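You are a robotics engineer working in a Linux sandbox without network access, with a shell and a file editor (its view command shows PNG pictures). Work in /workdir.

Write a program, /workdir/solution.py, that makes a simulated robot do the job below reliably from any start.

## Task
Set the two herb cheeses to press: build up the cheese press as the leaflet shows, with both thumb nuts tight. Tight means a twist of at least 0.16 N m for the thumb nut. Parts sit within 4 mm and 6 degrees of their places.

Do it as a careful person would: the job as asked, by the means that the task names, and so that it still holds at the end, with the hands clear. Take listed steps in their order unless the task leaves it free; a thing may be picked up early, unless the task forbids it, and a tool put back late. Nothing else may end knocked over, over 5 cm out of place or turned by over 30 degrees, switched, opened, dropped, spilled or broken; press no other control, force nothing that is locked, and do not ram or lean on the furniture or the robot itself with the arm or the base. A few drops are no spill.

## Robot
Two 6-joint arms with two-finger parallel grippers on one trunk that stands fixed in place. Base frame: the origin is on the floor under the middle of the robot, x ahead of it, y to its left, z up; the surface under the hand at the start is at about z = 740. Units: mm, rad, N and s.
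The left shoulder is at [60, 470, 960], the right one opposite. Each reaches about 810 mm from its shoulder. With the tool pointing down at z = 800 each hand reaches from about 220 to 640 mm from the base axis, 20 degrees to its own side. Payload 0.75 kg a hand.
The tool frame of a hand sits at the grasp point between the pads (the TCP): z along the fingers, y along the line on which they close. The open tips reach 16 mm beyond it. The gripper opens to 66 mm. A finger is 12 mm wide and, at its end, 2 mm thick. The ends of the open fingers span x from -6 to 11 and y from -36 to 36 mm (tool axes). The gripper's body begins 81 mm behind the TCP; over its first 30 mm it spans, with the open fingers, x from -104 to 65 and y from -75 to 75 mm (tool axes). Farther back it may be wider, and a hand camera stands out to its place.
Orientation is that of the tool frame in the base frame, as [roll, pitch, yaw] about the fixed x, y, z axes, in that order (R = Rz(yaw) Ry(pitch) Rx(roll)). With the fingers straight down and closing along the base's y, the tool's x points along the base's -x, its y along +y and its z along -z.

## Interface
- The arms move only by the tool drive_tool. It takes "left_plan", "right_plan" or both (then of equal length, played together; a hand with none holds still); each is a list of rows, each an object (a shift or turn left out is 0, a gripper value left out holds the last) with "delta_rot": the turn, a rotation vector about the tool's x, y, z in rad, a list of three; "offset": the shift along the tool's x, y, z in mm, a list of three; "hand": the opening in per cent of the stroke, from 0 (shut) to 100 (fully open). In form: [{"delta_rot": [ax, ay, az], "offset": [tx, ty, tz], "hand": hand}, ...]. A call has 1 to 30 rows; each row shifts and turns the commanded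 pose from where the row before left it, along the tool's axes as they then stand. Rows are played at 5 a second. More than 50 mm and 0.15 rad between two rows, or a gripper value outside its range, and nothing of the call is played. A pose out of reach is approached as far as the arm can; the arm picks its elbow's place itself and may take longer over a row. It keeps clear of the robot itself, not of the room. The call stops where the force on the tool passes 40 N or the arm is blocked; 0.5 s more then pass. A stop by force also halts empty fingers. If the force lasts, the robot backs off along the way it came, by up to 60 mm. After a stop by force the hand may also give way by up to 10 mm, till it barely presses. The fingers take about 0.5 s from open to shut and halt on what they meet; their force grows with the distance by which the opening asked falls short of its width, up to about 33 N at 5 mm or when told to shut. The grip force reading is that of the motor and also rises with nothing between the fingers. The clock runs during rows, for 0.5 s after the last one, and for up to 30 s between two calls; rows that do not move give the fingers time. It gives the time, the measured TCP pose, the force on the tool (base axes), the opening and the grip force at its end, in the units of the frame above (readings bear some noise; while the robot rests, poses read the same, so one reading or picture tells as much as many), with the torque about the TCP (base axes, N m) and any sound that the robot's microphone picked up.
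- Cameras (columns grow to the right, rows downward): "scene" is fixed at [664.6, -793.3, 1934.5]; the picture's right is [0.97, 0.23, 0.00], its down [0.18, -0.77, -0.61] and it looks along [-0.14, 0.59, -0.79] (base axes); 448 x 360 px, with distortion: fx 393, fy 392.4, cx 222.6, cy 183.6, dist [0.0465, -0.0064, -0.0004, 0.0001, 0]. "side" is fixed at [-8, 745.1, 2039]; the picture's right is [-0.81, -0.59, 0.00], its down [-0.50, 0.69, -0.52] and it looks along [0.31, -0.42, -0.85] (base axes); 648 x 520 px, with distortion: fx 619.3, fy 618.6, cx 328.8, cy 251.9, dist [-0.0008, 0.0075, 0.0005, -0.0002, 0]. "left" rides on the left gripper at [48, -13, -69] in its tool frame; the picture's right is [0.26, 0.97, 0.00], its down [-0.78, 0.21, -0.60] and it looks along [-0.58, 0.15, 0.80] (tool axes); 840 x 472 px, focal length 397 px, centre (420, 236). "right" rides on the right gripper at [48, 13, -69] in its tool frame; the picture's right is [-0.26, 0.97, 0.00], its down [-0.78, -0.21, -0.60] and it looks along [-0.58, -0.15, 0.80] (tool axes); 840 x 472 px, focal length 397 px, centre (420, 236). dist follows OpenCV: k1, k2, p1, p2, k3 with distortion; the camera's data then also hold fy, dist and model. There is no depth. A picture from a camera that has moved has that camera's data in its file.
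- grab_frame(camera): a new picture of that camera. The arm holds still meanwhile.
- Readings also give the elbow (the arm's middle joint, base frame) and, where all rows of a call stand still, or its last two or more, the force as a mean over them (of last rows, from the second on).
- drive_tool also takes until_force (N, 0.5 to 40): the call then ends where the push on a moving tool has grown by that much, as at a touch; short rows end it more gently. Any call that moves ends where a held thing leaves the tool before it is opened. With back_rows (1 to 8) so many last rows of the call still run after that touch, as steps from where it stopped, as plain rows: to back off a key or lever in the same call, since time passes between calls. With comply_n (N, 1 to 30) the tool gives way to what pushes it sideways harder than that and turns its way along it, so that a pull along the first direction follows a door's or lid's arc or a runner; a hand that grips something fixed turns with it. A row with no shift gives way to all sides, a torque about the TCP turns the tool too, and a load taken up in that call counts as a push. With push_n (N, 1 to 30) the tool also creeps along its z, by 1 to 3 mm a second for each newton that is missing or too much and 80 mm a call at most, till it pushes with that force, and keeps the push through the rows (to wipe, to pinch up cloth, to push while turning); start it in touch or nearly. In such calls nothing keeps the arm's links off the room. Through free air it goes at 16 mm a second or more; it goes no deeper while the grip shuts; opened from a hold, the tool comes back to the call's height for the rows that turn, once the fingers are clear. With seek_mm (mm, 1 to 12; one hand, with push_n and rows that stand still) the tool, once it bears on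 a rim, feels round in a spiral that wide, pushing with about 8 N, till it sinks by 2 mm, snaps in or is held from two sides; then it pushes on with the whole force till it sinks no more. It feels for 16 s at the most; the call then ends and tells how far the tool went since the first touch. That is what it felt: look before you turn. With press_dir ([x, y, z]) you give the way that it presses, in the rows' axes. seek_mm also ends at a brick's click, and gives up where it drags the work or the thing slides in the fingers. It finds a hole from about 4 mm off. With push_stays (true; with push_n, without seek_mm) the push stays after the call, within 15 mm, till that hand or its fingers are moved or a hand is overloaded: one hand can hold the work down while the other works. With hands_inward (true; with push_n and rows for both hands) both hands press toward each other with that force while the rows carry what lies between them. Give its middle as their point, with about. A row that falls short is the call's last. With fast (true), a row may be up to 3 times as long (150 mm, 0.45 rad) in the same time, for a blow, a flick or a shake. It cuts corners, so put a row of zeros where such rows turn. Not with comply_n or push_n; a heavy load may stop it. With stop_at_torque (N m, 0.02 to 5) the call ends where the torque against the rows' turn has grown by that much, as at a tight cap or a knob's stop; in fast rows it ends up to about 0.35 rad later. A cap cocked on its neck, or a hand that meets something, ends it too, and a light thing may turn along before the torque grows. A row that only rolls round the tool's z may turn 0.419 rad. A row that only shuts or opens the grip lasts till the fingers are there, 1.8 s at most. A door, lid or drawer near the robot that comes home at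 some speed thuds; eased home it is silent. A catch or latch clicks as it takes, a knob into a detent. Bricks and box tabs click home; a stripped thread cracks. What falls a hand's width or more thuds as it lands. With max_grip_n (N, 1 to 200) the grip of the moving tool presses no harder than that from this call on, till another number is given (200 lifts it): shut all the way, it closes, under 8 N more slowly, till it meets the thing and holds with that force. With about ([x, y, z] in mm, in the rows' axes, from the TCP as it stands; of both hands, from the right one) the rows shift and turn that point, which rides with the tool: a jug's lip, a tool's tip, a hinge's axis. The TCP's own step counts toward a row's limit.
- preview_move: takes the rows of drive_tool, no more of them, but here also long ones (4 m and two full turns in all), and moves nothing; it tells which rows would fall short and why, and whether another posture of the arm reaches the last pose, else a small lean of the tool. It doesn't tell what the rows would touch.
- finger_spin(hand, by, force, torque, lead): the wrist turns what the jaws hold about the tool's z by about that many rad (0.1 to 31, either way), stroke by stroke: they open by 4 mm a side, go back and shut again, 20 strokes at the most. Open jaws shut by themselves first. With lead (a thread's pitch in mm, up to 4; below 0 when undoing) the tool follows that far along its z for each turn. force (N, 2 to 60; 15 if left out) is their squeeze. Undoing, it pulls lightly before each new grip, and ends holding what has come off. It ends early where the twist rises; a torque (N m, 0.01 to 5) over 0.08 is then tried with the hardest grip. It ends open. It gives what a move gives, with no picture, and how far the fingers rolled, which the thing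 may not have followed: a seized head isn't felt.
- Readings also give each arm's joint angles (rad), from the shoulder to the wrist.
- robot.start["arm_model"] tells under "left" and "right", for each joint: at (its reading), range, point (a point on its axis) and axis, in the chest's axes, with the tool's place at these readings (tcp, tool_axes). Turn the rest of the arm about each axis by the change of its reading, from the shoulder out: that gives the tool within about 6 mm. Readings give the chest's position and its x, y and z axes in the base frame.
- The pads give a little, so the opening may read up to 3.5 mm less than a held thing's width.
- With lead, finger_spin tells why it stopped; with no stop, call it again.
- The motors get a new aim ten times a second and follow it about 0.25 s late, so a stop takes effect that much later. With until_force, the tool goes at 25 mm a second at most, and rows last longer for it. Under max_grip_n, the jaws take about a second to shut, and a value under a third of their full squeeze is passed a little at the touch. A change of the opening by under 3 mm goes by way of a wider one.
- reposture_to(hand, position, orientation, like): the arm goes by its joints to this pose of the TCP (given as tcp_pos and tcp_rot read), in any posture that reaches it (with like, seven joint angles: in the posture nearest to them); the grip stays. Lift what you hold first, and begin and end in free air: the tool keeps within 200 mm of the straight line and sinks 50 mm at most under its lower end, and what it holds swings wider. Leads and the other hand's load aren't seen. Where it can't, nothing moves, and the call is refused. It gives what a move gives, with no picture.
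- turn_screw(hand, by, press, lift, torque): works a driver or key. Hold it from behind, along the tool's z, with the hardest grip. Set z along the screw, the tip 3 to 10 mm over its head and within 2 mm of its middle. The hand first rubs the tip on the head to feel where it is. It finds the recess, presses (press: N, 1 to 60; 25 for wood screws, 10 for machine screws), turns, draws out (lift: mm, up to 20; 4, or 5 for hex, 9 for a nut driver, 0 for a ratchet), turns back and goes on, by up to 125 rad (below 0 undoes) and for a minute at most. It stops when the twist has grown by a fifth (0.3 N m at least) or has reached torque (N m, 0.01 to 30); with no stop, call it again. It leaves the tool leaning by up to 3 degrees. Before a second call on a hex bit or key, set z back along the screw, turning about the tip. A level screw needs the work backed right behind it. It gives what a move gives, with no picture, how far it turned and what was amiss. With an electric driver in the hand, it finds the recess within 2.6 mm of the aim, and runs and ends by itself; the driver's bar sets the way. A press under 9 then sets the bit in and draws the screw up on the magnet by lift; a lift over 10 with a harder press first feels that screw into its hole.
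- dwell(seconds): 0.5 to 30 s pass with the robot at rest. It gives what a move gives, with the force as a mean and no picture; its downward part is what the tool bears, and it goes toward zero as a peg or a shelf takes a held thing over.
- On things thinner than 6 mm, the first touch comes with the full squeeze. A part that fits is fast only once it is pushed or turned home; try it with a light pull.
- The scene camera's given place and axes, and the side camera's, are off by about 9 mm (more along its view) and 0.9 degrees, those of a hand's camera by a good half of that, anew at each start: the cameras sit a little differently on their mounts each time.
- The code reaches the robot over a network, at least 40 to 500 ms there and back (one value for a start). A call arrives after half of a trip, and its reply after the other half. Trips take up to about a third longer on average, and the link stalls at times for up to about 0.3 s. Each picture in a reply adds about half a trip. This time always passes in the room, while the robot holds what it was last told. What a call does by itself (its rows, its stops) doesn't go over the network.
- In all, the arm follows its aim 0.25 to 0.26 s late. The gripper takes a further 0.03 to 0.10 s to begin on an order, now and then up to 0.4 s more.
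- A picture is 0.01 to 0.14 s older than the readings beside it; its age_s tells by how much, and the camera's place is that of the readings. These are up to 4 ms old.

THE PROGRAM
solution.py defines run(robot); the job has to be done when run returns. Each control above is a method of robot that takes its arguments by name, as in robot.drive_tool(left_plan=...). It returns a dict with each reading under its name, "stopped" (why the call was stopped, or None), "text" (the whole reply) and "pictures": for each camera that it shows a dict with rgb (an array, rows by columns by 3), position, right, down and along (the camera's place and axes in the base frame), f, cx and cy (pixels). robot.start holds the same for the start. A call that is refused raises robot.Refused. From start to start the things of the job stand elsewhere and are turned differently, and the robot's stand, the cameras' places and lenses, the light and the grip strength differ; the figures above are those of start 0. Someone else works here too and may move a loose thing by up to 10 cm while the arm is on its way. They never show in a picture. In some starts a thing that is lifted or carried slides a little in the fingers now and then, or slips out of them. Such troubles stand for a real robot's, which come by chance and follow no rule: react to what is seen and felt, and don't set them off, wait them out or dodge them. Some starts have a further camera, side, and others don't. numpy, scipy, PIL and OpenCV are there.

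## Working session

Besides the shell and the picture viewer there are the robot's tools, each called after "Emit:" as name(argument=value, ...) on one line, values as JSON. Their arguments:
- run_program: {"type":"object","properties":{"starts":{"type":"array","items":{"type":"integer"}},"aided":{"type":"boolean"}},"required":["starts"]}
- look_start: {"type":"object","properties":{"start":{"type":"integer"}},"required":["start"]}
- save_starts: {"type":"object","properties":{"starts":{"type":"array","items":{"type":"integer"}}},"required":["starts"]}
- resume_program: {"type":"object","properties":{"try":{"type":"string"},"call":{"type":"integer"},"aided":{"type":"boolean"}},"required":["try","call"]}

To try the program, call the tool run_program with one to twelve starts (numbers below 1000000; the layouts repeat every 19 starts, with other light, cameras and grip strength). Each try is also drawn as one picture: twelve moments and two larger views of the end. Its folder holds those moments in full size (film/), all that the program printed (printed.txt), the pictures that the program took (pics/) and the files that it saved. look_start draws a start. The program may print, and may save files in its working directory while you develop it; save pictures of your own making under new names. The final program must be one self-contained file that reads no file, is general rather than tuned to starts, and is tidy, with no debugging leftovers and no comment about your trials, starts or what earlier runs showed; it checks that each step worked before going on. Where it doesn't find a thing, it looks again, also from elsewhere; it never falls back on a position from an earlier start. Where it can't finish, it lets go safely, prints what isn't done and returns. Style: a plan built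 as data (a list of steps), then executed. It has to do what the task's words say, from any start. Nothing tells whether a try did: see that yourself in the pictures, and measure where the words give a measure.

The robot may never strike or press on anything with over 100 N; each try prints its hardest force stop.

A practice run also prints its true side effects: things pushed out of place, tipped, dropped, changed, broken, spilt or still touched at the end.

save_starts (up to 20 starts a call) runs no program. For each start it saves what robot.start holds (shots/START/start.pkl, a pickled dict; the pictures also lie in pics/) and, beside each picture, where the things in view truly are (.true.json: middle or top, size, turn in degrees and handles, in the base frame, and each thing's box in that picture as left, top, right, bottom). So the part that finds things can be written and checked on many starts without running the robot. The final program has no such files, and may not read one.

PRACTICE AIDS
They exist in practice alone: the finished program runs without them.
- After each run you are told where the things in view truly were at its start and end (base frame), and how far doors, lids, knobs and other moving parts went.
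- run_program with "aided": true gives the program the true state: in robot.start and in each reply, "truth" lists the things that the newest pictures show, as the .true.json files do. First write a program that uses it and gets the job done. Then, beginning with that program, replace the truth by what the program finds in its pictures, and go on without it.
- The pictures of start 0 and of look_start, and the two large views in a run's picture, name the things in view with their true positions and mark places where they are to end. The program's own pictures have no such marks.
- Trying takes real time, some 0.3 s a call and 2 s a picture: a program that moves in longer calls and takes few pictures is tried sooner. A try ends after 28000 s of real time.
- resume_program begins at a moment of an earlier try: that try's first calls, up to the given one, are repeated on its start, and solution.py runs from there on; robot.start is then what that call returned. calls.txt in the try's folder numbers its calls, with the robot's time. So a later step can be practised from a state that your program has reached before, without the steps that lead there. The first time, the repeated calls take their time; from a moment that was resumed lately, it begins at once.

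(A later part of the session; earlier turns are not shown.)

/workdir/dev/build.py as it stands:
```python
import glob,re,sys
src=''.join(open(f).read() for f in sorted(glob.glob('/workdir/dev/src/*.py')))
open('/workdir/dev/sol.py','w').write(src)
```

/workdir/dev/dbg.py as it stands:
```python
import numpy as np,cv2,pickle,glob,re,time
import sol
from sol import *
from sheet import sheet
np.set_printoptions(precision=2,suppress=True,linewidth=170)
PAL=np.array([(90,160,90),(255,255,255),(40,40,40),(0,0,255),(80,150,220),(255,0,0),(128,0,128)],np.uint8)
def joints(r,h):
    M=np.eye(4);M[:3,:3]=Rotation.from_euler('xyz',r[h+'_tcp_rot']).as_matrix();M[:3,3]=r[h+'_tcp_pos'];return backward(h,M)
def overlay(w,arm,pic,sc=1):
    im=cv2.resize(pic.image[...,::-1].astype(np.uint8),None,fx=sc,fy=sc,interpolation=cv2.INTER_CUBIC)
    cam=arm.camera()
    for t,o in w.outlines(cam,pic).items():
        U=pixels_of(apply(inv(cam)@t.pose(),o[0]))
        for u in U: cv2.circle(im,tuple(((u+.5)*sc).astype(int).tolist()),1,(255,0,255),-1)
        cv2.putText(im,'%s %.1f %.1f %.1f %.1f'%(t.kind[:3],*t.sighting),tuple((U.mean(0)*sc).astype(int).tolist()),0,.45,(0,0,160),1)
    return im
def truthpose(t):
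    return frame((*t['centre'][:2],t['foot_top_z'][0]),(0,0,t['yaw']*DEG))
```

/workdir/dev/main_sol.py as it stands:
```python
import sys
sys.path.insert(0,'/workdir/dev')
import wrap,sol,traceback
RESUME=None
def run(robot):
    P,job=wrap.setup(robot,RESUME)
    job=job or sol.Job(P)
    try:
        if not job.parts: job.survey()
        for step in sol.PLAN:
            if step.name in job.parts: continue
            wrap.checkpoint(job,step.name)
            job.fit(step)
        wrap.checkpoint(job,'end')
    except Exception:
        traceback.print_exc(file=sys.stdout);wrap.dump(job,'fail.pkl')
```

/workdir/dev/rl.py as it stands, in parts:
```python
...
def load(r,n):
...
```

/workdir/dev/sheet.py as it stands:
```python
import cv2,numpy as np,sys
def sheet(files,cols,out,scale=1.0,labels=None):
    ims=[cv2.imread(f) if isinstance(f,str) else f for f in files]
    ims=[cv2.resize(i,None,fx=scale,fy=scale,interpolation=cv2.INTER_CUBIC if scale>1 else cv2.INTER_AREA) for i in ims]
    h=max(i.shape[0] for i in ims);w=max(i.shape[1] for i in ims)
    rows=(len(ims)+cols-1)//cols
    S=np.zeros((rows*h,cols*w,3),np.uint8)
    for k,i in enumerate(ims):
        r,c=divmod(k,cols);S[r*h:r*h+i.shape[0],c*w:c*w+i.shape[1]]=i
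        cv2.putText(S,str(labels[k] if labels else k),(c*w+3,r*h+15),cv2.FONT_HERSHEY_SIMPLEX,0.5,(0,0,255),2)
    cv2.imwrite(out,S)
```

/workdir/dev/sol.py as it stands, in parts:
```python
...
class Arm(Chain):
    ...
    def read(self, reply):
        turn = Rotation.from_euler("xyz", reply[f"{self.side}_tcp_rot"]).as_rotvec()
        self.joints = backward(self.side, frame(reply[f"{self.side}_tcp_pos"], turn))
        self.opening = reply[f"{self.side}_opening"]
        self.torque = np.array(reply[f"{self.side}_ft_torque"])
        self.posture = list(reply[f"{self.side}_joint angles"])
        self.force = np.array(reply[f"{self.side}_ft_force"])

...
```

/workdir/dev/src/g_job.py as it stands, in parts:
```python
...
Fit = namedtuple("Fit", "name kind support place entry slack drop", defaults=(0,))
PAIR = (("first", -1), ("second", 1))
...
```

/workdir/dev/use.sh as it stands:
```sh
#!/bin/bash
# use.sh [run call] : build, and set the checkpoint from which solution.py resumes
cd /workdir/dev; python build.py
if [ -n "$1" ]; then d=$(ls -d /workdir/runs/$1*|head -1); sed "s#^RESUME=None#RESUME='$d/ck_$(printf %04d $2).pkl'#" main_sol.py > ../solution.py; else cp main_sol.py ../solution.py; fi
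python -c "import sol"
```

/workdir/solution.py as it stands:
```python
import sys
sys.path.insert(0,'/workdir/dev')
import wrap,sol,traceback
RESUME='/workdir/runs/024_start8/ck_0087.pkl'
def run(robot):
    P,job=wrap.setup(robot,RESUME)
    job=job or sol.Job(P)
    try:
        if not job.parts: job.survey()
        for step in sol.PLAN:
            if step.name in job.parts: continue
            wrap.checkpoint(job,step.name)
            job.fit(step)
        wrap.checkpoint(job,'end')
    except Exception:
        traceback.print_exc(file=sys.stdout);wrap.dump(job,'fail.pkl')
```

```bash
cd /workdir/dev; cat src/g_job.py; cat wrap.py
```

```text
# ---------------------------------------------------------------------------- the job

# Views of the table from an arm: its swing towards the middle, the tool's distance from the shoulder
# and its height, and the hand's turn and tilt in degrees.
VIEWS = [(-8, 290, 1080, 0, -15), (14, 290, 1080, 0, -15), (36, 290, 1080, 0, -15), (58, 330, 1080, 0, -15),
         (40, 400, 1010, 0, 15), (20, 450, 1020, 75, 0), (35, 430, 1020, -85, 10), (5, 400, 1010, 0, 15)]
PARKED = (-10, 260, 1040, 0, 0)
IN_FINGERS = np.array([2.5, 0.4, 2.5, 1.5 * DEG, 5 * DEG, 2 * DEG])
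SEATED = np.array([1, 1, 0.8, 0.5 * DEG, 0.5 * DEG, 1 * DEG])
TIPS = corners((3,), (-30, 30), (16,))


def view_pose(arm, swing, distance, height, turn, tilt):
    inward = 1 if arm.side == "right" else -1
    spot = SHOULDERS[arm.side] * (1, 1, 0) + apply(spin(inward * swing * DEG), (distance, 0, height))
    return frame(spot) @ pointing(inward * (swing + turn) * DEG, tilt * DEG)


def turned_like(kind, pose, model):
    """Of the poses in which a part looks the same, the one whose heading is nearest to the model's."""
    angle = bearing((inv(pose) @ model)[:2, 0])
    return pose @ spin(np.pi * round(angle / np.pi) if KINDS[kind].turns else angle)


class Job:
    def __init__(self, robot):
        self.arms = [Arm(robot, side) for side in SHOULDERS]
        self.world, self.clutter = World(self.arms), Clutter()
        self.parts = {}

    def terrain(self, without=None):
        if not self.parts:
            return Terrain([], np.full(MAP_SHAPE, ROD_TOP, np.float32))
        return Terrain([thing for thing in self.world.things if thing is not without and thing.parent not in self.arms],
                       self.clutter.heights())

    def held_by(self, arm):
        return next((thing for thing in self.world.things if thing.parent is arm), None)

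    def travel(self, arm, goal, opening=None):
        """Move one arm to a pose, with the other one out of the way."""
        for other in self.arms:
            if other is not arm and not other.parked:
                self.park(other)
        self.move(arm, goal, opening)

    def move(self, arm, goal, opening=None):
        thing = self.held_by(arm)
        load = np.zeros((0, 3)) if thing is None else apply(
            thing.local, np.vstack([skin(prism.vertices, 12) for prism in thing.prisms]))
        arm.parked = False
        if arm.adrift:
            arm.follow([within_reach(arm, rise(50) @ arm.pose())])
            arm.anchor()
        arm.follow(route(arm, goal, self.terrain(), load), opening)
        arm.learn_sag()

    def park(self, arm):
        self.move(arm, view_pose(arm, *PARKED))
        arm.parked = True

    def look(self, arm, widest=12):
        picture = arm.picture()
        picture.mask_fingers(arm.mount)
        before_look(self, arm, picture, widest)  #dbg
        self.world.observe(arm, picture, widest)
        self.clutter.add(self.world, arm.camera(), picture)
        show(self, arm, picture)  #dbg

    def survey(self):
        """Look over the table with both hands, calibrate the arms and find the parts."""
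        views = []
        for arm in self.arms:
            for view in VIEWS:
                self.travel(arm, view_pose(arm, *view), 66)
                views.append((arm, arm.picture()))
            pictures = [picture for _, picture in views[-len(VIEWS):]]
            arm.mount = find_mount(pictures, MOUNTS[arm.side])
            for picture in pictures:
                picture.mask_fingers(arm.mount)
        postures = [arm.joints for arm in self.arms]
        align_roughly(views)
        for arm, picture in reversed(views):
            self.world.observe(arm, picture)
        self.world.covariance *= 9
        for arm, picture in views:
            self.world.observe(arm, picture)
            self.clutter.add(self.world, arm.camera(), picture)
            show(self, arm, picture)  #dbg
        for arm, joints in zip(self.arms, postures):
            arm.joints = joints
        self.parts["base"] = self.world.loose("base")[0]
        self.inspect(self.parts["base"].pose()[:3, 3] + 40 * UP, 320, 3)
        self.parts["base"].pinned = True

    def inspect(self, spot, distance, count, last=None):
        """Look at a spot from several sides, other than that from which an arm has looked last."""
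        for arm, pose in itertools.islice(vantages(self.arms, spot, distance, self.terrain(), last), count):
            self.travel(arm, pose, 66)
            self.look(arm)

    def to_fit(self, kind):
        return KINDS[kind].count - sum(part.kind == kind for part in self.parts.values())

    def search(self, kind, near=None):
        """Look about till all parts of a kind are accounted for, first where one was seen last."""
        views = [(arm, view_pose(arm, *view)) for arm in self.arms for view in VIEWS]
        if near is not None:
            views = [*itertools.islice(vantages(self.arms, near, 360, self.terrain()), 4), *views]
        for arm, pose in views:
            if len(self.world.loose(kind)) >= self.to_fit(kind):
                break
            self.travel(arm, pose, 66)
            self.look(arm)

    def plan(self, kind, goal, hover):
        """The part to take next, and how; by way of a place on the table if no arm can do it in one go."""
        things = self.world.loose(kind)[:self.to_fit(kind)]
        if not things:
            raise Setback(f"no {kind} was found")
        ways, terrains = ways_for(self.arms, kind), {thing: self.terrain(thing) for thing in things}
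        ends = holds(ways, kind, goal, hover, terrains[things[0]])
        starts = {thing: holds(ways, kind, thing.pose(), PICK_HOVER, terrains[thing]) for thing in things}
        plans = [(transfer_between(starts[thing], ends, goal), thing) for thing in things]
        if any(transfer for transfer, _ in plans):
            return *min((plan for plan in plans if plan[0]), key=lambda plan: plan[0].cost), True
        self.dbg = ends, starts  #dbg
        for thing in things if ends else ():
            relays = []
            for place in free_places(kind, terrains[thing], self.clutter, goal[:3, 3]) if starts[thing] else ():
                first = transfer_between(starts[thing], holds(starts[thing], kind, place, PICK_HOVER, terrains[thing]), place)
                second = first and transfer_between(holds(ends, kind, place, PICK_HOVER, terrains[thing]), ends, goal)
                if second:
                    relays.append((first.cost + second.cost, len(relays), first))
                if len(relays) == 8:
                    break
            if relays:
                return min(relays)[2], thing, False
        raise Setback(f"no arm can bring the {kind} to its place")

    def lose(self, thing):
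        """Strike a part off and look for it."""
        near = thing.pose()[:3, 3]
        if thing in self.world.things:
            self.world.drop(thing)
        self.search(thing.kind, np.r_[near[:2], TABLE])

    def confirm(self, arm, thing):
        """Look whether a loose part is still where it was."""
        before = thing.pose()
        self.world.doubt(thing, (2, 2, 0, 0, 0, 10 * DEG if thing.kind == "nut" else 1 * DEG))
        self.look(arm, 26)
        trace("hover", sighting=thing.sighting, moved=(thing.pose() - before)[:3, 3])  #dbg
        if not (thing in self.world.things and thing.seen()):
            self.lose(thing)
            return False
        return norm((thing.pose() - before)[:3, 3]) < 10

    def take(self, thing, transfer):
        """Pick a part up, and tell whether that worked."""
        arm, grip, planned = transfer.arm, transfer.grip, thing.pose()
        tips = TIPS * (1, grip.width / 60, 1)
        gate = max(prism.high for prism in thing.prisms) - apply(transfer.grasp, TIPS)[:, 2].min() + 6

        def target():
            return turned_like(thing.kind, thing.pose(), planned) @ transfer.grasp

        self.travel(arm, rise(PICK_HOVER) @ target(), 66)
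        if not self.confirm(arm, thing):
            return False
        arm.open_to(roomy_gape(grip, target(), self.terrain(thing)))
        arm.lower(rise(gate + 4) @ target(), tips, 0, 2)
        if not self.confirm(arm, thing):
            return False
        if arm.lower(target(), tips, gate, 1) < 2.5:
            arm.shut(12 if thing.kind == "cheese" else 200)
            trace("shut", opening=arm.opening)  #dbg
            if max(grip.width - 4.5, 0.8) < arm.opening < grip.width + 3:
                aside = apply(inv(arm.pose()) @ target(), FINGERTIP)[1]
                thing.yaw = bearing((transfer.grasp @ inv(target()) @ thing.pose())[:2, 0])
                self.world.put(thing, frame(-aside * arm.pose()[:3, 1]) @ thing.pose(), IN_FINGERS * 0.3, arm, FINGERTIP)
                arm.lift(25)
                return True
        arm.open_to(gape(grip))
        arm.lift(40)
        self.lose(thing)
        return False

    def check_hold(self, arm, thing, looseness=1.0):
        """Look at the part in the fingers, which may have slid."""
        self.world.doubt(thing, IN_FINGERS * looseness, FINGERTIP)
        self.look(arm, 36)
        trace("held", sighting=thing.sighting, at=thing.local[:3, 3], axis=thing.local[:3, 2])  #dbg

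    def bring(self, arm, thing, seat, model, step):
        """Lower the held part into its seat, a function that gives its pose as it is known at the time."""
        def tool_pose():
            return turned_like(thing.kind, seat(), model @ spin(thing.yaw)) @ inv(thing.local)

        for _ in range(3):
            self.travel(arm, rise(step.entry + 35) @ tool_pose())
            self.check_hold(arm, thing)
            probes = apply(thing.local, thing.prisms[0].rim[::8] * 0.85)
            arm.lower(rise(step.entry + 9) @ tool_pose(), probes, 0, 2)
            self.check_hold(arm, thing, 0.2)
            short = arm.lower(tool_pose(), probes, step.entry + 5, step.slack, 0 if step.drop else 3)
            self.check_hold(arm, thing, 0.4)
            error = inv(seat()) @ thing.pose()
            trace("placed", short=short, error=error[:3, 3], tilt=tilt_of(error) / DEG)  #dbg
            if norm(error[:2, 3]) < 3.5 and error[2, 3] < 3.5 and tilt_of(error) < 8 * DEG:
                return
            arm.lift(15)
        raise Setback(f"the {thing.kind} does not go into its place")

    def let_go(self, arm, thing, grip, pose, parent):
        arm.relax()
        arm.open_to(roomy_gape(grip, arm.pose(), self.terrain()))
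        self.world.put(thing, pose, SEATED, parent)
        arm.lift(30)
        self.move(arm, within_reach(arm, rise(45) @ arm.pose()), 66)
        self.look(arm)
        trace("left", sighting=thing.sighting, error=(inv(pose) @ thing.pose())[:3, 3])  #dbg
        if parent:
            self.inspect(apply(pose, thing.prisms[0].middle), 260, 1, arm)
            trace("side", sighting=thing.sighting, error=(inv(pose) @ thing.pose())[:3, 3])  #dbg

    def fit(self, step):
        """Put one part into the press."""
        def seat():
            return self.parts[step.support].pose() @ frame(step.place) @ rise(step.drop)

        while step.name not in self.parts:
            transfer, thing, direct = self.plan(step.kind, seat(), step.entry + 35)
            trace("plan", arm=transfer.arm.side, cost=transfer.cost, direct=direct,  #dbg
                  tilt=180 - tilt_of(transfer.grasp) / DEG, at=thing.pose()[:3, 3])  #dbg
            arm = transfer.arm
            if not self.take(thing, transfer):
                continue
            if direct:
                self.bring(arm, thing, seat, transfer.goal, step)
                offset = (inv(seat()) @ thing.pose())[:3, 3] * (1, 1, 0)
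                pose = seat() @ frame(offset) @ spin(bearing((inv(seat()) @ thing.pose())[:2, 0])) @ rise(-step.drop)
                self.let_go(arm, thing, transfer.grip, pose, self.parts["base"])
                self.parts[step.name] = thing
            else:
                self.bring(arm, thing, lambda: transfer.goal, transfer.goal, step._replace(entry=0, slack=3))
                self.let_go(arm, thing, transfer.grip, frame(thing.pose()[:3, 3] * (1, 1, 0) + UP * TABLE)
                            @ spin(bearing(thing.pose()[:2, 0])), None)


# A part goes to a place on its support. It begins to engage at `entry` above the pose in which it is
# let go, lined up to within `slack`, and then slides down by `drop`.
Fit = namedtuple("Fit", "name kind support place entry slack drop", defaults=(0,))
PAIR = (("first", -1), ("second", 1))
PLAN = [
    Fit("tray", "tray", "base", (0, 0, 13), 12, 0.8),
    Fit("grid", "grid", "tray", (0, 0, 4), 18, 0.8),
    *[Fit(f"{which} mould", "mould", "grid", (side * RING_X, 0, 5), 7, 0.7) for which, side in PAIR],
    *[Fit(f"{which} cheese", "cheese", f"{which} mould", (0, 0, 3), 27, 0.8, 30) for which, _ in PAIR],
    *[Fit(f"{which} follower", "follower", f"{which} mould", (0, 0, 49), 11, 0.6) for which, _ in PAIR],
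    Fit("bar", "bar", "base", (0, 0, 111), ROD_TOP - 111, 0.7),
    *[Fit(f"{which} spring", "spring", "base", (side * ROD_X, 0, 127), ROD_TOP - 127, 0.6) for which, side in PAIR],
    *[Fit(f"{which} washer", "washer", "base", (side * ROD_X, 0, 163), ROD_TOP - 163, 0.6) for which, side in PAIR],
]
# development wrapper: counts calls, saves checkpoints and overlays, prints traces
import os,sys,pickle,time,traceback
os.environ['OMP_NUM_THREADS']='1'
import numpy as np,cv2
import sol
from dbg import overlay
class Proxy:
    def __init__(s,robot,n=0): s.__dict__.update(robot=robot,n=n,start=robot.start,Refused=robot.Refused,last=robot.start)
    def __getattr__(s,k):
        f=getattr(s.robot,k)
        def g(**kw):
            s.n+=1;r=f(**kw)
            if 't' in r: s.last=r
            if k=='grab_frame': cv2.imwrite('raw_%04d.png'%s.n,r['pictures'][kw['camera']]['rgb'][...,::-1],[16,1])
            if r.get('stopped'): print('   STOPPED',s.n,r['stopped'])
            return r
        return g
P=None;LOG=None;SHOWN=0
QUIET={'lower','turn','hover','held'}
def fmt(v):
    if isinstance(v,(float,np.floating)): return '%.2f'%v
    if isinstance(v,np.ndarray): return '['+' '.join('%.2f'%x for x in v.ravel())+']'
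    if isinstance(v,tuple): return '('+' '.join(fmt(x) for x in v)+')'
    return str(v)
def trace(tag,**kw):
    line='%d %s '%(P.n,tag)+' '.join('%s=%s'%(k,fmt(v)) for k,v in kw.items())
    LOG.write(line+'\n');LOG.flush()
    if tag not in QUIET and VERBOSE: print(line)
def dump(job,name):
    for a in job.arms: a.robot=None
    pickle.dump((P.n,job),open(name,'wb'))
    for a in job.arms: a.robot=P
def show(job,arm,pic):
    global SHOWN
    SHOWN+=1
    cv2.imwrite('ov_%04d_%03d.jpg'%(P.n,SHOWN),overlay(job.world,arm,pic),[1,85])
def before_look(job,arm,pic,widest):
    c,job.clutter=job.clutter,None
    job.dbg=(arm.side,pic.joints,pic.opening,pic.tint,widest)
    dump(job,'look_%04d.pkl'%P.n);job.clutter=c
def checkpoint(job,name):
    dump(job,'ck_%04d.pkl'%P.n);trace('step',name=name,t=P.last['t'],cpu=time.process_time())
VERBOSE=True
def setup(robot,resume=None):
    global P,LOG
    LOG=open('trace.txt','w')
    sol.trace,sol.show,sol.checkpoint,sol.before_look=trace,show,checkpoint,before_look
    if resume:
        n,job=pickle.load(open(resume,'rb'));P=Proxy(robot,n)
        for a in job.arms: a.robot=P
        for t in job.world.things: t.prisms=sol.KINDS[t.kind].prisms;t.pinned=t.kind=='base'
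        return P,job
    P=Proxy(robot);return P,None
```

```bash
cd /workdir; ls runs; ls runs/025_start8 | head -20; ls runs/025_start8 | wc -l; cat runs/025_start8/trace.txt | grep -v ' lower ' | tail -45; ls start0 start0/pics shots | head -40
```

```text
002_start16
003_start0
004_start0
005_start0
006_start0
007_start0
007_start11
007_start4
008_start0
009_start8
010_start8
011_start11
012_start11
013_start0
013_start10
013_start12
013_start14
013_start15
013_start16
013_start17
013_start3
013_start4
013_start7
014_start8
015_start8
016_start8
017_start8
018_start8
019_start8
020_start2
021_start2
022_start8
023_start8
024_start8
025_start8
calls.txt
ck_0087.pkl
ck_0174.pkl
ck_0217.pkl
ck_0260.pkl
ck_0306.pkl
ck_0353.pkl
ck_0395.pkl
ck_0437.pkl
ck_0513.pkl
ck_0562.pkl
ck_0617.pkl
ck_0661.pkl
ck_0703.pkl
film
film.png
look_0090.pkl
look_0095.pkl
look_0098.pkl
look_0100.pkl
308
555 held sighting=(0.30 0.79 0.96 0.96) at=[5.74 0.13 36.44] axis=[0.00 0.00 -1.00]
555 placed short=-2.27 error=[-0.60 0.81 -2.04] tilt=0.44
558 lift moved=[-0.97 -0.24 28.69] flip=[-2.51 -26.74 -7.10 -0.13 -4.51 5.46] way=[0.17 -17.10 -25.16 0.14 42.26 -0.24]
560 left sighting=(0.88 0.76 0.96 0.96) error=[0.90 -1.54 0.47]
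562 side sighting=(0.91 0.81 0.94 0.94) error=[0.89 -1.55 0.61]
562 step name=second spring t=1006.40 cpu=63.78
562 plan arm=right cost=8.68 direct=True tilt=39.00 at=[539.21 -235.81 740.03]
565 hover sighting=(0.35 0.67 1.00 1.00) moved=[-0.01 -0.51 0.00]
572 hover sighting=(1.00 0.65 0.96 0.92) moved=[0.56 0.48 -0.00]
580 shut opening=16.70
581 lift moved=[-1.18 0.15 21.98] flip=[-6.53 -31.76 12.66 -0.76 -2.63 1.51] way=[0.04 -24.48 4.90 -1.06 15.83 11.58]
583 held sighting=(0.75 0.80 0.95 0.95) at=[18.98 -0.05 30.29] axis=[-0.65 0.00 -0.76]
589 held sighting=(0.75 0.71 0.94 0.94) at=[18.96 -0.05 30.32] axis=[-0.65 0.00 -0.76]
608 held sighting=(0.30 0.72 0.68 0.68) at=[19.20 -0.07 30.15] axis=[-0.65 0.00 -0.76]
608 placed short=-2.47 error=[0.56 1.33 -2.44] tilt=0.39
611 lift moved=[-0.86 0.48 37.12] flip=[-6.36 -4.97 -22.16 -2.67 12.83 11.61] way=[0.15 -17.60 -19.81 -11.93 36.56 14.35]
613 left sighting=(0.21 0.68 1.00 1.00) error=[0.44 -0.55 -0.10]
617 side sighting=(1.00 0.75 0.91 0.91) error=[0.20 -1.31 0.52]
617 step name=first washer t=1101.10 cpu=68.75
617 plan arm=right cost=3.78 direct=True tilt=0.00 at=[540.08 -560.81 739.87]
621 hover sighting=(1.00 0.57 1.00 1.00) moved=[-0.11 0.22 0.00]
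627 hover sighting=(1.00 0.56 1.00 1.00) moved=[0.09 -0.18 0.06]
633 shut opening=22.10
634 lift moved=[-0.97 -0.59 23.99] flip=[5.68 -24.10 -0.32 3.43 1.70 6.19] way=[-0.02 -25.30 -0.39 -0.02 25.69 0.01]
637 held sighting=(0.74 0.61 1.00 0.40) at=[2.95 -0.02 16.94] axis=[0.04 0.01 -1.00]
643 held sighting=(0.74 0.57 1.00 0.52) at=[3.08 -0.01 16.75] axis=[0.03 0.01 -1.00]
654 held sighting=(0.57 0.67 0.97 0.47) at=[2.94 -0.05 16.87] axis=[0.04 0.01 -1.00]
654 placed short=-2.58 error=[0.85 -0.26 -2.68] tilt=0.48
657 lift moved=[-1.66 0.11 26.87] flip=[4.58 -24.67 -16.09 0.07 3.81 6.68] way=[0.18 -14.96 -28.09 0.03 43.04 0.09]
659 left sighting=(0.91 0.65 1.00 0.37) error=[0.48 0.23 -0.07]
661 side sighting=(0.92 0.45 1.00 0.61) error=[0.66 0.41 0.50]
661 step name=second washer t=1182.90 cpu=76.22
661 plan arm=right cost=7.80 direct=True tilt=31.00 at=[353.39 -347.63 740.04]
663 hover sighting=(1.00 0.67 1.00 1.00) moved=[-0.05 -0.02 -0.01]
670 hover sighting=(1.00 0.70 1.00 0.95) moved=[0.11 0.13 0.01]
676 shut opening=22.60
677 lift moved=[1.95 0.35 24.56] flip=[6.47 -25.54 11.61 -0.01 4.78 11.15] way=[0.07 -30.94 3.76 -0.63 27.10 2.16]
680 held sighting=(0.77 0.59 1.00 0.70) at=[0.82 -0.11 18.74] axis=[0.52 -0.01 -0.85]
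684 held sighting=(0.76 0.51 1.00 0.59) at=[0.81 -0.11 18.63] axis=[0.54 -0.01 -0.84]
696 held sighting=(0.67 0.68 1.00 0.57) at=[1.48 -0.08 19.12] axis=[0.52 -0.01 -0.85]
696 placed short=-0.16 error=[0.97 0.25 -0.28] tilt=1.79
699 lift moved=[-0.87 -0.30 38.27] flip=[-4.64 -0.90 -22.87 1.22 12.97 -11.04] way=[0.15 -11.73 -29.34 4.01 40.84 -5.85]
701 left sighting=(0.97 0.62 1.00 0.32) error=[1.34 -0.49 0.05]
703 side sighting=(0.84 0.71 1.00 1.00) error=[1.33 -0.44 0.32]
703 step name=end t=1257.50 cpu=81.32
shots:
0
1
10
11
12
13
14
15
16
17
18
2
3
4
5
6
7
8
9

start0:
pics

start0/pics:
000_left.json
000_left.png
000_right.json
000_right.png
000_scene.json
000_scene.png
000_side.json
000_side.png
```

```bash
cd /workdir; cat dev/ov.py dev/zoom.py dev/lw.sh dev/rl.py dev/dbg.py; cat shots/0/pics/000_scene.true.json | head -c 3500
```

```text
import sys,glob
from sheet import sheet
d=glob.glob('/workdir/runs/%s*'%sys.argv[1])[0];sc=float(sys.argv[2])
f=[sorted(glob.glob(d+'/ov_%04d_*'%int(n)))[-1] for n in sys.argv[3:]]
sheet(f,2 if sc>.65 else 3,'/workdir/view/a.png',sc,sys.argv[3:])
# zoom.py run call x0 y0 x1 y1 scale : overlay after the fit, enlarged
from rl import *
import sys
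def zoom(r,n,box,sc,dots=True):
    job,arm,pic,w=load(r,n);job.world.observe(arm,pic,w)
    x0,y0,x1,y1=box
    im=cv2.imread(rundir(r)+'/raw_%04d.png'%int(n))[y0:y1,x0:x1];im=cv2.resize(im,None,fx=sc,fy=sc,interpolation=cv2.INTER_CUBIC)
    cam=arm.camera()
    for t,o in job.world.outlines(cam,pic).items() if dots else ():
        for u in pixels_of(apply(inv(cam)@t.pose(),o[0])): cv2.circle(im,tuple(((u+.5-(x0,y0))*sc).astype(int).tolist()),1,(255,0,255),-1)
    return im
if __name__=='__main__':
    a=sys.argv;cv2.imwrite('/workdir/view/a.png',zoom(a[1],a[2],list(map(int,a[3:7])),float(a[7])))
awk -v a=$2 -v b=$3 '$1>=a && $1<=b' /workdir/runs/$1*/trace.txt | grep lower | awk '{print $1,$3,$4,$5,$6,$7}' | sed 's/height=//;s/astray=//;s/force=//;s/\(\.[0-9]\)[0-9]/\1/g' | paste - - - -
# replay a look offline: rl.py run call -> returns job, arm, picture
from dbg import *
import os
def rundir(r): return glob.glob('/workdir/runs/%03d_start*'%int(r))[0] if str(r).isdigit() else glob.glob('/workdir/runs/%s'%r)[0]
def load(r,n):
    d=rundir(r);n=int(n)
    _,job=pickle.load(open(d+'/look_%04d.pkl'%n,'rb'))
    for t in job.world.things: t.prisms=KINDS[t.kind].prisms;t.pinned=getattr(t,'pinned',t.kind=='base')
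    side,q,op,tint,widest=job.dbg
    arm=[a for a in job.arms if a.side==side][0]
    rgb=cv2.imread(d+'/raw_%04d.png'%n)[...,::-1]
    pic=Picture(rgb,q,op,tint);pic.mask_fingers(arm.mount)
    return job,arm,pic,widest
sol.trace=lambda *a,**k:None
import numpy as np,cv2,pickle,glob,re,time
import sol
from sol import *
from sheet import sheet
np.set_printoptions(precision=2,suppress=True,linewidth=170)
PAL=np.array([(90,160,90),(255,255,255),(40,40,40),(0,0,255),(80,150,220),(255,0,0),(128,0,128)],np.uint8)
def joints(r,h):
    M=np.eye(4);M[:3,:3]=Rotation.from_euler('xyz',r[h+'_tcp_rot']).as_matrix();M[:3,3]=r[h+'_tcp_pos'];return backward(h,M)
def overlay(w,arm,pic,sc=1):
    im=cv2.resize(pic.image[...,::-1].astype(np.uint8),None,fx=sc,fy=sc,interpolation=cv2.INTER_CUBIC)
    cam=arm.camera()
    for t,o in w.outlines(cam,pic).items():
        U=pixels_of(apply(inv(cam)@t.pose(),o[0]))
        for u in U: cv2.circle(im,tuple(((u+.5)*sc).astype(int).tolist()),1,(255,0,255),-1)
        cv2.putText(im,'%s %.1f %.1f %.1f %.1f'%(t.kind[:3],*t.sighting),tuple((U.mean(0)*sc).astype(int).tolist()),0,.45,(0,0,160),1)
    return im
def truthpose(t):
    return frame((*t['centre'][:2],t['foot_top_z'][0]),(0,0,t['yaw']*DEG))
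{"time_s": 0.0, "things": [{"name": "cheese press base", "centre": [462.0, 111.0, 830.0], "size": [250.0, 120.0, 181.0], "yaw": -88.0, "tilt": 0, "foot_top_z": [740.0, 921.0], "box": [207, 133, 249, 215]}, {"name": "whey tray", "centre": [377.0, 380.0, 751.0], "size": [170.0, 90.0, 22.0], "yaw": 116.0, "tilt": 0, "foot_top_z": [740.0, 762.0], "box": [208, 117, 237, 150]}, {"name": "draining grid", "centre": [556.0, 411.0, 757.0], "size": [160.0, 80.0, 34.0], "yaw": -84.0, "tilt": 0, "foot_top_z": [740.0, 774.0], "box": [255, 121, 275, 150]}, {"name": "pressing bar", "centre": [660.0, -122.0, 748.0], "size": [244.0, 32.0, 16.0], "yaw": -93.0, "tilt": 0, "foot_top_z": [740.0, 756.0], "box": [259, 217, 283, 284]}, {"name": "cheese mould", "centre": [711.0, 325.0, 770.0], "size": [60.0, 60.0, 60.0], "yaw": -90.0, "tilt": 0, "foot_top_z": [740.0, 800.0], "box": [292, 140, 309, 162]}, {"name": "herb cheese", "centre": [627.0, 200.0, 763.0], "size": [51.0, 51.0, 46.0], "yaw": -71.0, "tilt": 0, "foot_top_z": [740.0, 786.0], "box": [268, 164, 282, 180]}, {"name": "wooden follower", "centre": [449.0, -313.0, 760.0], "size": [52.0, 52.0, 40.0], "yaw": -93.0, "tilt": 0, "foot_top_z": [740.0, 780.0], "box": [188, 280, 205, 297]}, {"name": "press spring", "centre": [671.0, -397.0, 758.0], "size": [18.0, 18.0, 36.0], "yaw": -148.0, "tilt": 0, "foot_top_z": [740.0, 776.0], "box": [259, 324, 266, 334]}, {"name": "cheese mould", "centre": [417.0, 582.0, 770.0], "size": [60.0, 60.0, 60.0], "yaw": 97.0, "tilt": 0, "foot_top_z": [740.0, 800.0], "box": [233, 90, 247, 109]}, {"name": "herb cheese", "centre": [559.0, -118.0, 763.0], "size": [51.0, 51.0, 46.0], "yaw": 107.0, "tilt": 0, "foot_top_z": [740.0, 786.0], "box": [235, 229, 250, 249]}, {"name": "wooden follower", "centre": [599.0, 77.0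, 760.0], "size": [52.0, 52.0, 40.0], "yaw": 92.0, "tilt": 0, "foot_top_z": [740.0, 780.0], "box": [255, 191, 270, 205]}, {"name": "press spring", "centre": [615.0, -278.0, 758.0], "size": [18.0, 18.0, 36.0], "yaw": 55.0, "tilt": 0, "foot_top_z": [740.0, 776.0], "box": [247, 282, 254, 292]}, {"name": "brass washer", "centre": [693.0, -294.0, 743.0], "size": [24.0, 24.0, 6.0], "yaw": -138.0, "tilt": 0, "foot_top_z": [740.0, 746.0], "box": [270, 295, 278, 302]}, {"name": "thumb nut", "centre": [599.0, 10.0, 749.0], "size": [32.0, 32.0, 18.0], "yaw": -102.0, "tilt": 0, "foot_top_z": [740.0, 758.0], "box": [255, 208, 264, 217]}, {"name": "thumb nut", "centre": [285.0, -253.0, 749.0], "size": [32.0, 32.0, 18.0], "yaw": 118.0, "tilt": 0, "foot_top_z": [740.0, 758.0], "box": [149, 256, 159, 266]}, {"name": "cheese slate", "centre": [450.0, -140.0, 744.0], "size": [160.0, 75.0, 8.0], "yaw": -90.0, "tilt": 0, "foot_top_z": [740.0, 748.0], "box": [194, 220, 225, 265]}]}
```

```bash
cd /workdir; ls runs/025_start8/film; ls runs/0*/ -d; ls view; python - <<'E'
import json,glob
d=json.load(open('shots/0/pics/000_side.true.json'))
print([t['name'] for t in d['things']])
names=set()
for f in glob.glob('shots/*/pics/*.true.json'):
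    for t in json.load(open(f))['things']: names.add((t['name'],tuple(t['size'])))
for n in sorted(names): print(n)
E
```

```text
00_148s.png
01_185s.png
02_220s.png
03_279s.png
04_332s.png
05_414s.png
06_486s.png
07_608s.png
08_719s.png
09_892s.png
10_1044s.png
11_1258s.png
runs/002_start16/
runs/003_start0/
runs/004_start0/
runs/005_start0/
runs/006_start0/
runs/007_start0/
runs/007_start11/
runs/007_start4/
runs/008_start0/
runs/009_start8/
runs/010_start8/
runs/011_start11/
runs/012_start11/
runs/013_start0/
runs/013_start10/
runs/013_start12/
runs/013_start14/
runs/013_start15/
runs/013_start16/
runs/013_start17/
runs/013_start3/
runs/013_start4/
runs/013_start7/
runs/014_start8/
runs/015_start8/
runs/016_start8/
runs/017_start8/
runs/018_start8/
runs/019_start8/
runs/020_start2/
runs/021_start2/
runs/022_start8/
runs/023_start8/
runs/024_start8/
runs/025_start8/
a.png
b.png
c.png
['cheese press base', 'whey tray', 'draining grid', 'pressing bar', 'cheese mould', 'herb cheese', 'wooden follower', 'press spring', 'cheese mould', 'herb cheese', 'wooden follower', 'press spring', 'brass washer', 'thumb nut', 'thumb nut', 'cheese slate']
('brass washer', (24.0, 24.0, 6.0))
('cheese mould', (60.0, 60.0, 60.0))
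('cheese press base', (250.0, 120.0, 181.0))
('cheese slate', (160.0, 75.0, 8.0))
('draining grid', (160.0, 80.0, 34.0))
('herb cheese', (51.0, 51.0, 46.0))
('press spring', (18.0, 18.0, 36.0))
('pressing bar', (244.0, 32.0, 16.0))
('thumb nut', (32.0, 32.0, 18.0))
('whey tray', (170.0, 90.0, 22.0))
('wooden follower', (52.0, 52.0, 40.0))
```

View /workdir/start0/pics/000_right.png

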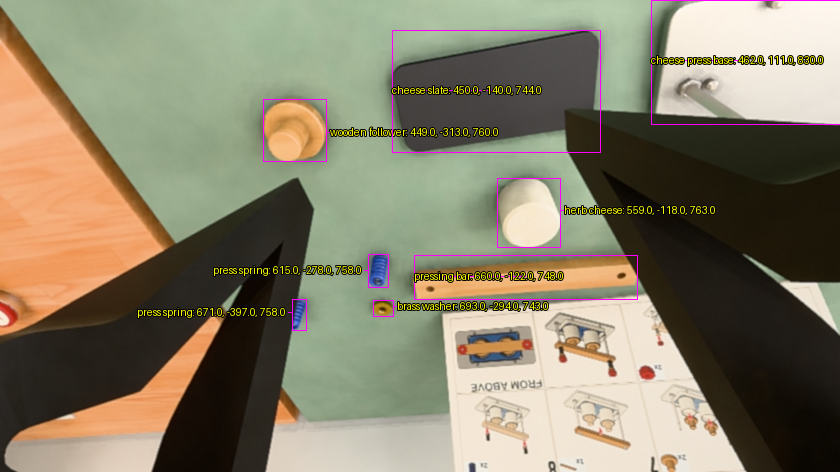

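```bash
cd /workdir/dev; OMP_NUM_THREADS=1 python ov.py 025 1 661 703 617 562; ls /workdir/runs/025_start8 | grep -v -E 'ov_|raw_|look_|ck_'; tail -30 /workdir/runs/025_start8/printed.txt | cut -c1-200 | tail -5
```

```text
calls.txt
film
film.png
pics
printed.txt
solution.py
trace.txt
696 placed short=-0.16 error=[0.97 0.25 -0.28] tilt=1.79
699 lift moved=[-0.87 -0.30 38.27] flip=[-4.64 -0.90 -22.87 1.22 12.97 -11.04] way=[0.15 -11.73 -29.34 4.01 40.84 -5.85]
701 left sighting=(0.97 0.62 1.00 0.32) error=[1.34 -0.49 0.05]
703 side sighting=(0.84 0.71 1.00 1.00) error=[1.33 -0.44 0.32]
703 step name=end t=1257.50 cpu=81.32
```

View /workdir/view/a.png

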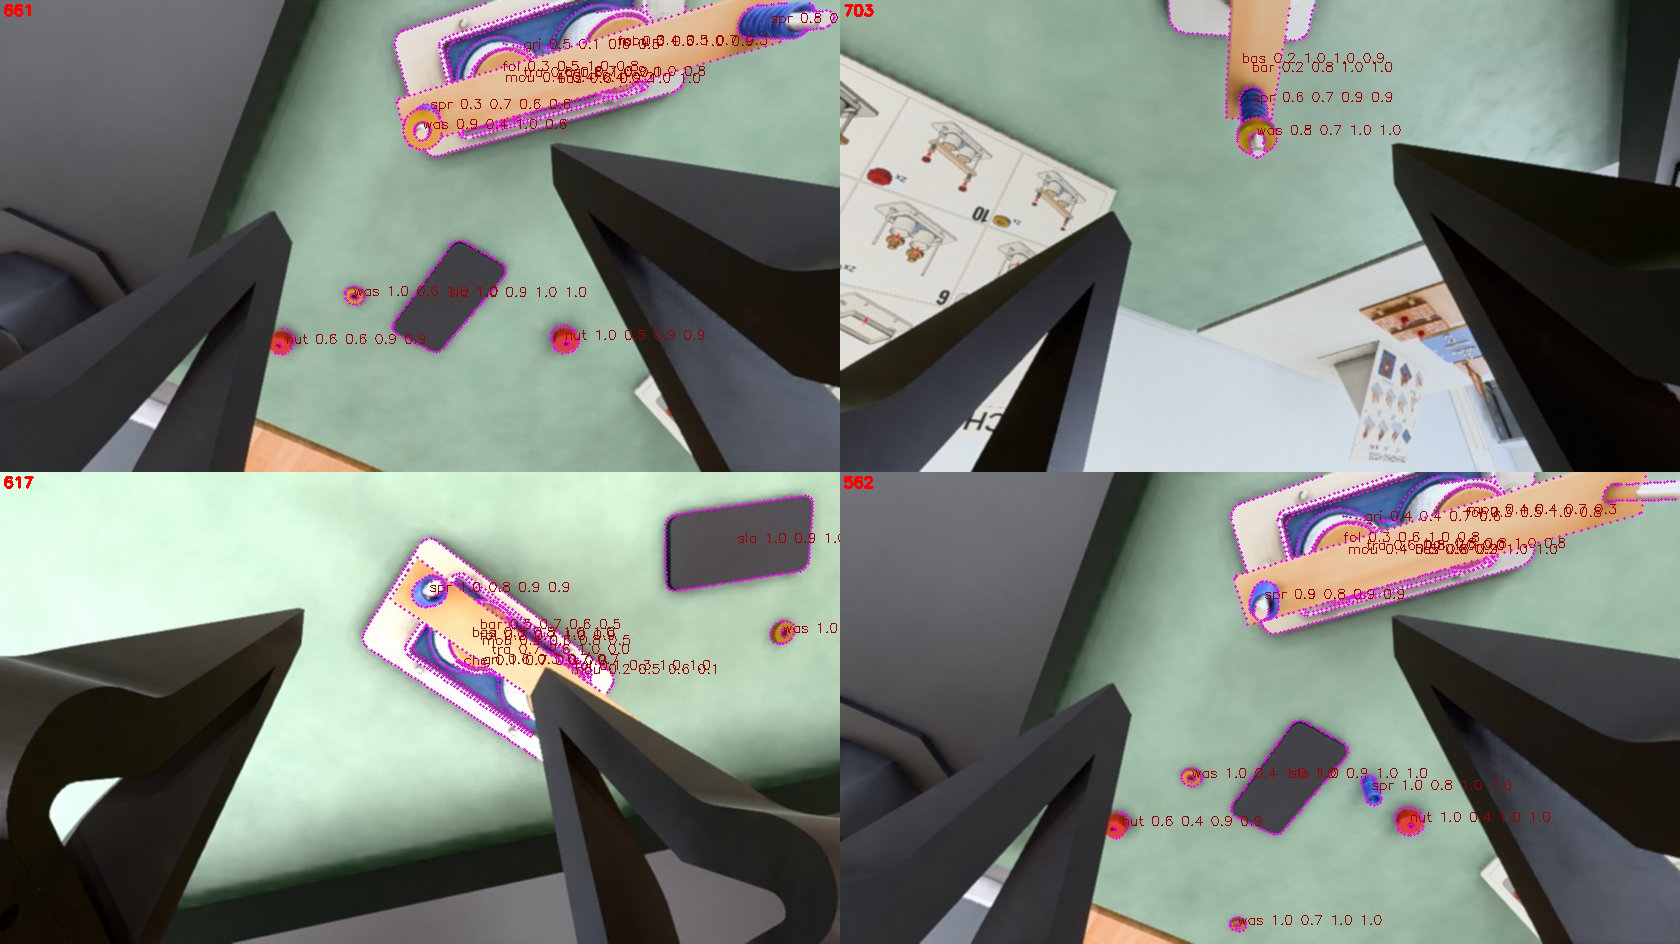

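```bash
cd /workdir/dev; python - <<'E'
p='src/g_job.py';s=open(p).read()
i=s.index('PLAN = [')
s=s[:i]+'''PLAN = [
    Fit("tray", "tray", "base", (0, 0, 13), 12, 0.8),
    Fit("grid", "grid", "tray", (0, 0, 4), 18, 0.8),
    *[Fit(f"{which} mould", "mould", "grid", (side * RING_X, 0, 5), 7, 0.7) for which, side in PAIR],
    *[Fit(f"{which} cheese", "cheese", f"{which} mould", (0, 0, 4), 26, 0.8, 30) for which, _ in PAIR],
    *[Fit(f"{which} follower", "follower", f"{which} mould", (0, 0, 50), 10, 0.6) for which, _ in PAIR],
    Fit("bar", "bar", "base", (0, 0, 112), ROD_TOP - 112, 0.7),
    *[Fit(f"{which} spring", "spring", "base", (side * ROD_X, 0, 128), ROD_TOP - 128, 0.6) for which, side in PAIR],
    *[Fit(f"{which} washer", "washer", "base", (side * ROD_X, 0, 164), ROD_TOP - 164, 0.6) for which, side in PAIR],
    *[Fit(f"{which} nut", "nut", "base", (side * ROD_X, 0, 178), ROD_TOP - 178, 0.5) for which, side in PAIR],
]
'''
open(p,'w').write(s)
E
./use.sh 025 703
```

```text
(no output)
```

Emit:
resume_program(try="025_start8", call=703)

```text
start 8: the program ran to its end; ended at 8338 s after 4184 calls; force stops 0; side effects: none; picture: runs/026_start8/film.png
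truly, at the start (base frame, mm): cheese press base middle [373.0, -13.0, 830.0], turned 47.0 degrees; whey tray middle [359.0, 313.0, 751.0], turned 4.0 degrees; draining grid middle [600.0, 244.0, 757.0], turned 16.0 degrees; pressing bar middle [671.0, -429.0, 748.0], turned -173.0 degrees; cheese mould middle [373.0, 441.0, 770.0], turned -70.0 degrees; herb cheese middle [492.0, -454.0, 763.0], turned -14.0 degrees; wooden follower middle [557.0, -176.0, 760.0], turned -84.0 degrees; press spring middle [534.0, -237.0, 758.0], turned 129.0 degrees; brass washer middle [535.0, -561.0, 743.0], turned 26.0 degrees; cheese mould middle [607.0, 397.0, 770.0], turned -58.0 degrees; herb cheese middle [605.0, -537.0, 763.0], turned 178.0 degrees; wooden follower middle [613.0, -76.0, 760.0], turned -156.0 degrees; press spring middle [574.0, -343.0, 758.0], turned 113.0 degrees; brass washer middle [348.0, -349.0, 743.0], turned -177.0 degrees; thumb nut middle [297.0, -468.0, 749.0], turned 162.0 degrees; thumb nut middle [608.0, -255.0, 749.0], turned 62.0 degrees
truly, at the end (base frame, mm): cheese press base middle [373.0, -13.0, 830.0], turned 48.0 degrees; whey tray middle [373.0, -14.0, 764.0], turned -132.0 degrees; draining grid middle [374.0, -14.0, 774.0], turned 49.0 degrees; pressing bar middle [373.0, -14.0, 860.0], turned -132.0 degrees; cheese mould middle [404.0, 18.0, 792.0], turned -62.0 degrees; herb cheese middle [404.0, 17.0, 789.0], turned -87.0 degrees; wooden follower middle [348.0, -45.0, 832.0], turned 49.0 degrees; press spring middle [443.0, 64.0, 886.0], turned 63.0 degrees; brass washer middle [303.0, -91.0, 907.0], turned 104.0 degrees; cheese mould middle [347.0, -46.0, 792.0], turned -134.0 degrees; herb cheese middle [347.0, -44.0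, 789.0], turned -127.0 degrees; wooden follower middle [404.0, 16.0, 832.0], turned -130.0 degrees; press spring middle [301.0, -91.0, 886.0], turned 162.0 degrees; brass washer middle [443.0, 64.0, 907.0], turned 35.0 degrees; thumb nut middle [302.0, -91.0, 927.0], turned -141.0 degrees; thumb nut middle [444.0, 64.0, 927.0], turned 96.0 degrees
4.00 739.95]
4634 plan arm=right cost=7.23 direct=True tilt=31.00 at=[627.08 -244.03 739.99]
4643 plan arm=right cost=7.22 direct=True tilt=31.00 at=[627.80 -244.24 739.98]
4651 plan arm=right cost=7.21 direct=True tilt=31.00 at=[627.33 -244.41 740.00]
4659 plan arm=right cost=7.22 direct=True tilt=31.00 at=[626.92 -244.45 739.97]
4667 plan arm=right cost=7.22 direct=True tilt=31.00 at=[626.62 -244.60 740.00]
4678 plan arm=right cost=7.21 direct=True tilt=31.00 at=[626.56 -244.44 740.00]
4686 plan arm=right cost=7.27 direct=True tilt=31.00 at=[628.13 -243.64 739.99]
4696 plan arm=right cost=7.20 direct=True tilt=31.00 at=[626.03 -244.05 740.00]
4704 plan arm=right cost=7.23 direct=True tilt=31.00 at=[626.80 -244.39 739.98]
4713 plan arm=right cost=7.26 direct=True tilt=31.00 at=[626.94 -244.00 739.95]
4723 plan arm=right cost=7.21 direct=True tilt=31.00 at=[627.23 -244.13 740.02]
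4731 plan arm=right cost=7.23 direct=True tilt=31.00 at=[626.90 -244.67 739.97]
4739 plan arm=right cost=7.23 direct=True tilt=31.00 at=[627.62 -244.53 739.98]
4747 plan arm=right cost=7.23 direct=True tilt=31.00 at=[627.22 -244.26 739.99]
4755 plan arm=right cost=7.23 direct=True tilt=31.00 at=[627.55 -244.39 740.00]
4767 plan arm=right cost=7.25 direct=True tilt=31.00 at=[626.05 -244.00 740.00]
4779 plan arm=right cost=7.27 direct=True tilt=31.00 at=[626.33 -244.54 740.00]
4788 plan arm=right cost=7.23 direct=True tilt=31.00 at=[626.99 -244.05 739.99]
4796 plan arm=right cost=7.23 direct=True tilt=31.00 at=[627.47 -244.73 739.98]
4804 plan arm=right cost=7.24 direct=True tilt=31.00 at=[628.81 -243.43 739.99]
4813 plan arm=right cost=7.20 direct=True tilt=31.00 at=[627.36 -244.06 739.94]
4820 plan arm=right cost=7.24 direct=True tilt=31.00 at=[627.10 -244.13 739.99]
4828 plan arm=right cost=7.22 direct=True tilt=31.00 at=[627.14 -244.10 740.00]
4837 plan arm=right cost=7.22 direct=True tilt=31.00 at=[627.13 -244.07 739.97]
4846 plan arm=right cost=7.22 direct=True tilt=31.00 at=[627.20 -244.02 740.01]
4862 shut opening=30.70
4863 lift moved=[0.89 1.49 24.10] flip=[12.63 -25.36 6.08 0.24 11.22 9.70] way=[0.07 -27.42 3.65 -9.22 23.55 9.79]
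4877 placed short=-0.41 error=[2.21 -0.31 -0.20] tilt=1.13
4880 lift moved=[-1.43 0.57 40.68] flip=[8.42 7.30 -29.02 0.81 17.96 8.55] way=[0.20 -9.42 -33.37 3.50 42.63 -5.11]
4882 left sighting=(0.38 0.26 0.63 0.53) error=[-0.29 -0.29 -0.16]
4887 side sighting=(1.00 0.40 0.92 0.82) error=[-1.05 -0.56 0.35]
4887 step name=end t=8337.00 cpu=895.21
```

```bash
cd /workdir/dev; grep -v ' lower ' ../runs/026_start8/trace.txt | head -32 | cut -c1-150; grep -v ' lower ' ../runs/026_start8/trace.txt | tail -14| cut -c1-150; du -sh ../runs/026_start8; df -h /workdir | tail -1
```

```text
703 step name=first nut t=1252.90 cpu=0.99
703 plan arm=right cost=2.72 direct=True tilt=0.00 at=[301.48 -468.71 740.00]
705 hover sighting=(1.00 0.55 0.78 0.74) moved=[1.46 1.78 0.03]
712 hover sighting=(1.00 0.48 0.72 0.63) moved=[-0.06 0.05 0.01]
720 shut opening=30.90
721 lift moved=[-1.37 -1.06 26.44] flip=[2.39 -12.89 -7.28 13.23 2.74 -13.52] way=[0.03 -50.59 -1.40 -0.36 51.98 0.43]
723 held sighting=(0.77 0.57 0.67 0.58) at=[1.41 -0.35 22.49] axis=[0.04 0.02 -1.00]
728 held sighting=(0.78 0.66 0.64 0.55) at=[1.80 -0.35 22.26] axis=[0.03 0.02 -1.00]
735 held sighting=(0.78 0.66 0.70 0.61) at=[1.53 -0.36 22.26] axis=[0.05 0.02 -1.00]
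735 placed short=0.17 error=[1.15 0.14 0.11] tilt=1.29
738 lift moved=[-0.53 0.09 27.64] flip=[-6.22 -27.12 -7.81 0.14 -1.92 -6.76] way=[0.18 -11.85 -32.58 -0.07 44.43 0.54]
740 left sighting=(1.00 0.52 0.99 0.92) error=[-0.52 0.42 -0.15]
742 side sighting=(1.00 0.73 1.00 1.00) error=[-0.60 0.69 0.31]
742 step name=second nut t=1318.30 cpu=7.75
742 plan arm=right cost=7.20 direct=True tilt=31.00 at=[617.01 -255.76 740.03]
745 hover sighting=(0.47 0.76 1.00 0.97) moved=[-3.12 2.36 0.01]
751 hover sighting=(1.00 0.48 0.69 0.61) moved=[0.00 0.00 0.00]
751 plan arm=right cost=7.21 direct=True tilt=31.00 at=[613.98 -253.84 739.97]
753 hover sighting=(0.63 0.61 1.00 0.93) moved=[0.17 0.38 0.00]
759 hover sighting=(1.00 0.50 0.66 0.56) moved=[0.00 0.00 0.00]
759 plan arm=right cost=7.19 direct=True tilt=31.00 at=[614.12 -253.11 739.96]
761 hover sighting=(0.64 0.69 1.00 0.93) moved=[0.24 -0.37 0.00]
767 hover sighting=(1.00 0.46 0.69 0.60) moved=[0.00 0.00 0.00]
767 plan arm=right cost=7.21 direct=True tilt=31.00 at=[614.37 -253.26 740.00]
769 hover sighting=(0.69 0.51 1.00 0.87) moved=[0.05 -0.05 0.00]
776 hover sighting=(1.00 0.57 0.68 0.68) moved=[0.60 -0.37 0.03]
779 plan arm=right cost=7.20 direct=True tilt=31.00 at=[613.86 -252.76 740.00]
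781 hover sighting=(0.63 0.71 1.00 0.95) moved=[0.23 -0.73 0.01]
786 hover sighting=(1.00 0.52 0.70 0.61) moved=[0.00 0.00 0.00]
786 plan arm=right cost=7.20 direct=True tilt=31.00 at=[614.23 -253.28 739.98]
788 hover sighting=(0.68 0.63 1.00 0.87) moved=[0.14 -0.08 -0.00]
794 hover sighting=(1.00 0.49 0.66 0.56) moved=[0.00 0.00 0.00]
4846 hover sighting=(1.00 0.50 0.69 0.55) moved=[0.00 0.00 0.00]
4846 plan arm=right cost=7.22 direct=True tilt=31.00 at=[627.20 -244.02 740.01]
4848 hover sighting=(0.73 0.66 1.00 0.94) moved=[-0.32 -0.07 0.00]
4854 hover sighting=(1.00 0.48 0.71 0.70) moved=[0.25 0.09 0.00]
4862 shut opening=30.70
4863 lift moved=[0.89 1.49 24.10] flip=[12.63 -25.36 6.08 0.24 11.22 9.70] way=[0.07 -27.42 3.65 -9.22 23.55 9.79]
4865 held sighting=(0.80 0.23 0.59 0.59) at=[5.71 0.03 19.69] axis=[-0.58 -0.00 -0.82]
4867 held sighting=(0.79 0.29 0.61 0.57) at=[4.96 -0.12 20.86] axis=[-0.57 0.01 -0.82]
4877 held sighting=(0.79 0.49 0.51 0.47) at=[4.23 -0.26 21.23] axis=[-0.57 0.01 -0.82]
4877 placed short=-0.41 error=[2.21 -0.31 -0.20] tilt=1.13
4880 lift moved=[-1.43 0.57 40.68] flip=[8.42 7.30 -29.02 0.81 17.96 8.55] way=[0.20 -9.42 -33.37 3.50 42.63 -5.11]
4882 left sighting=(0.38 0.26 0.63 0.53) error=[-0.29 -0.29 -0.16]
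4887 side sighting=(1.00 0.40 0.92 0.82) error=[-1.05 -0.56 0.35]
4887 step name=end t=8337.00 cpu=895.21
1.4G	../runs/026_start8
/dev/vda        252G  4.7G   77G   6% /
```

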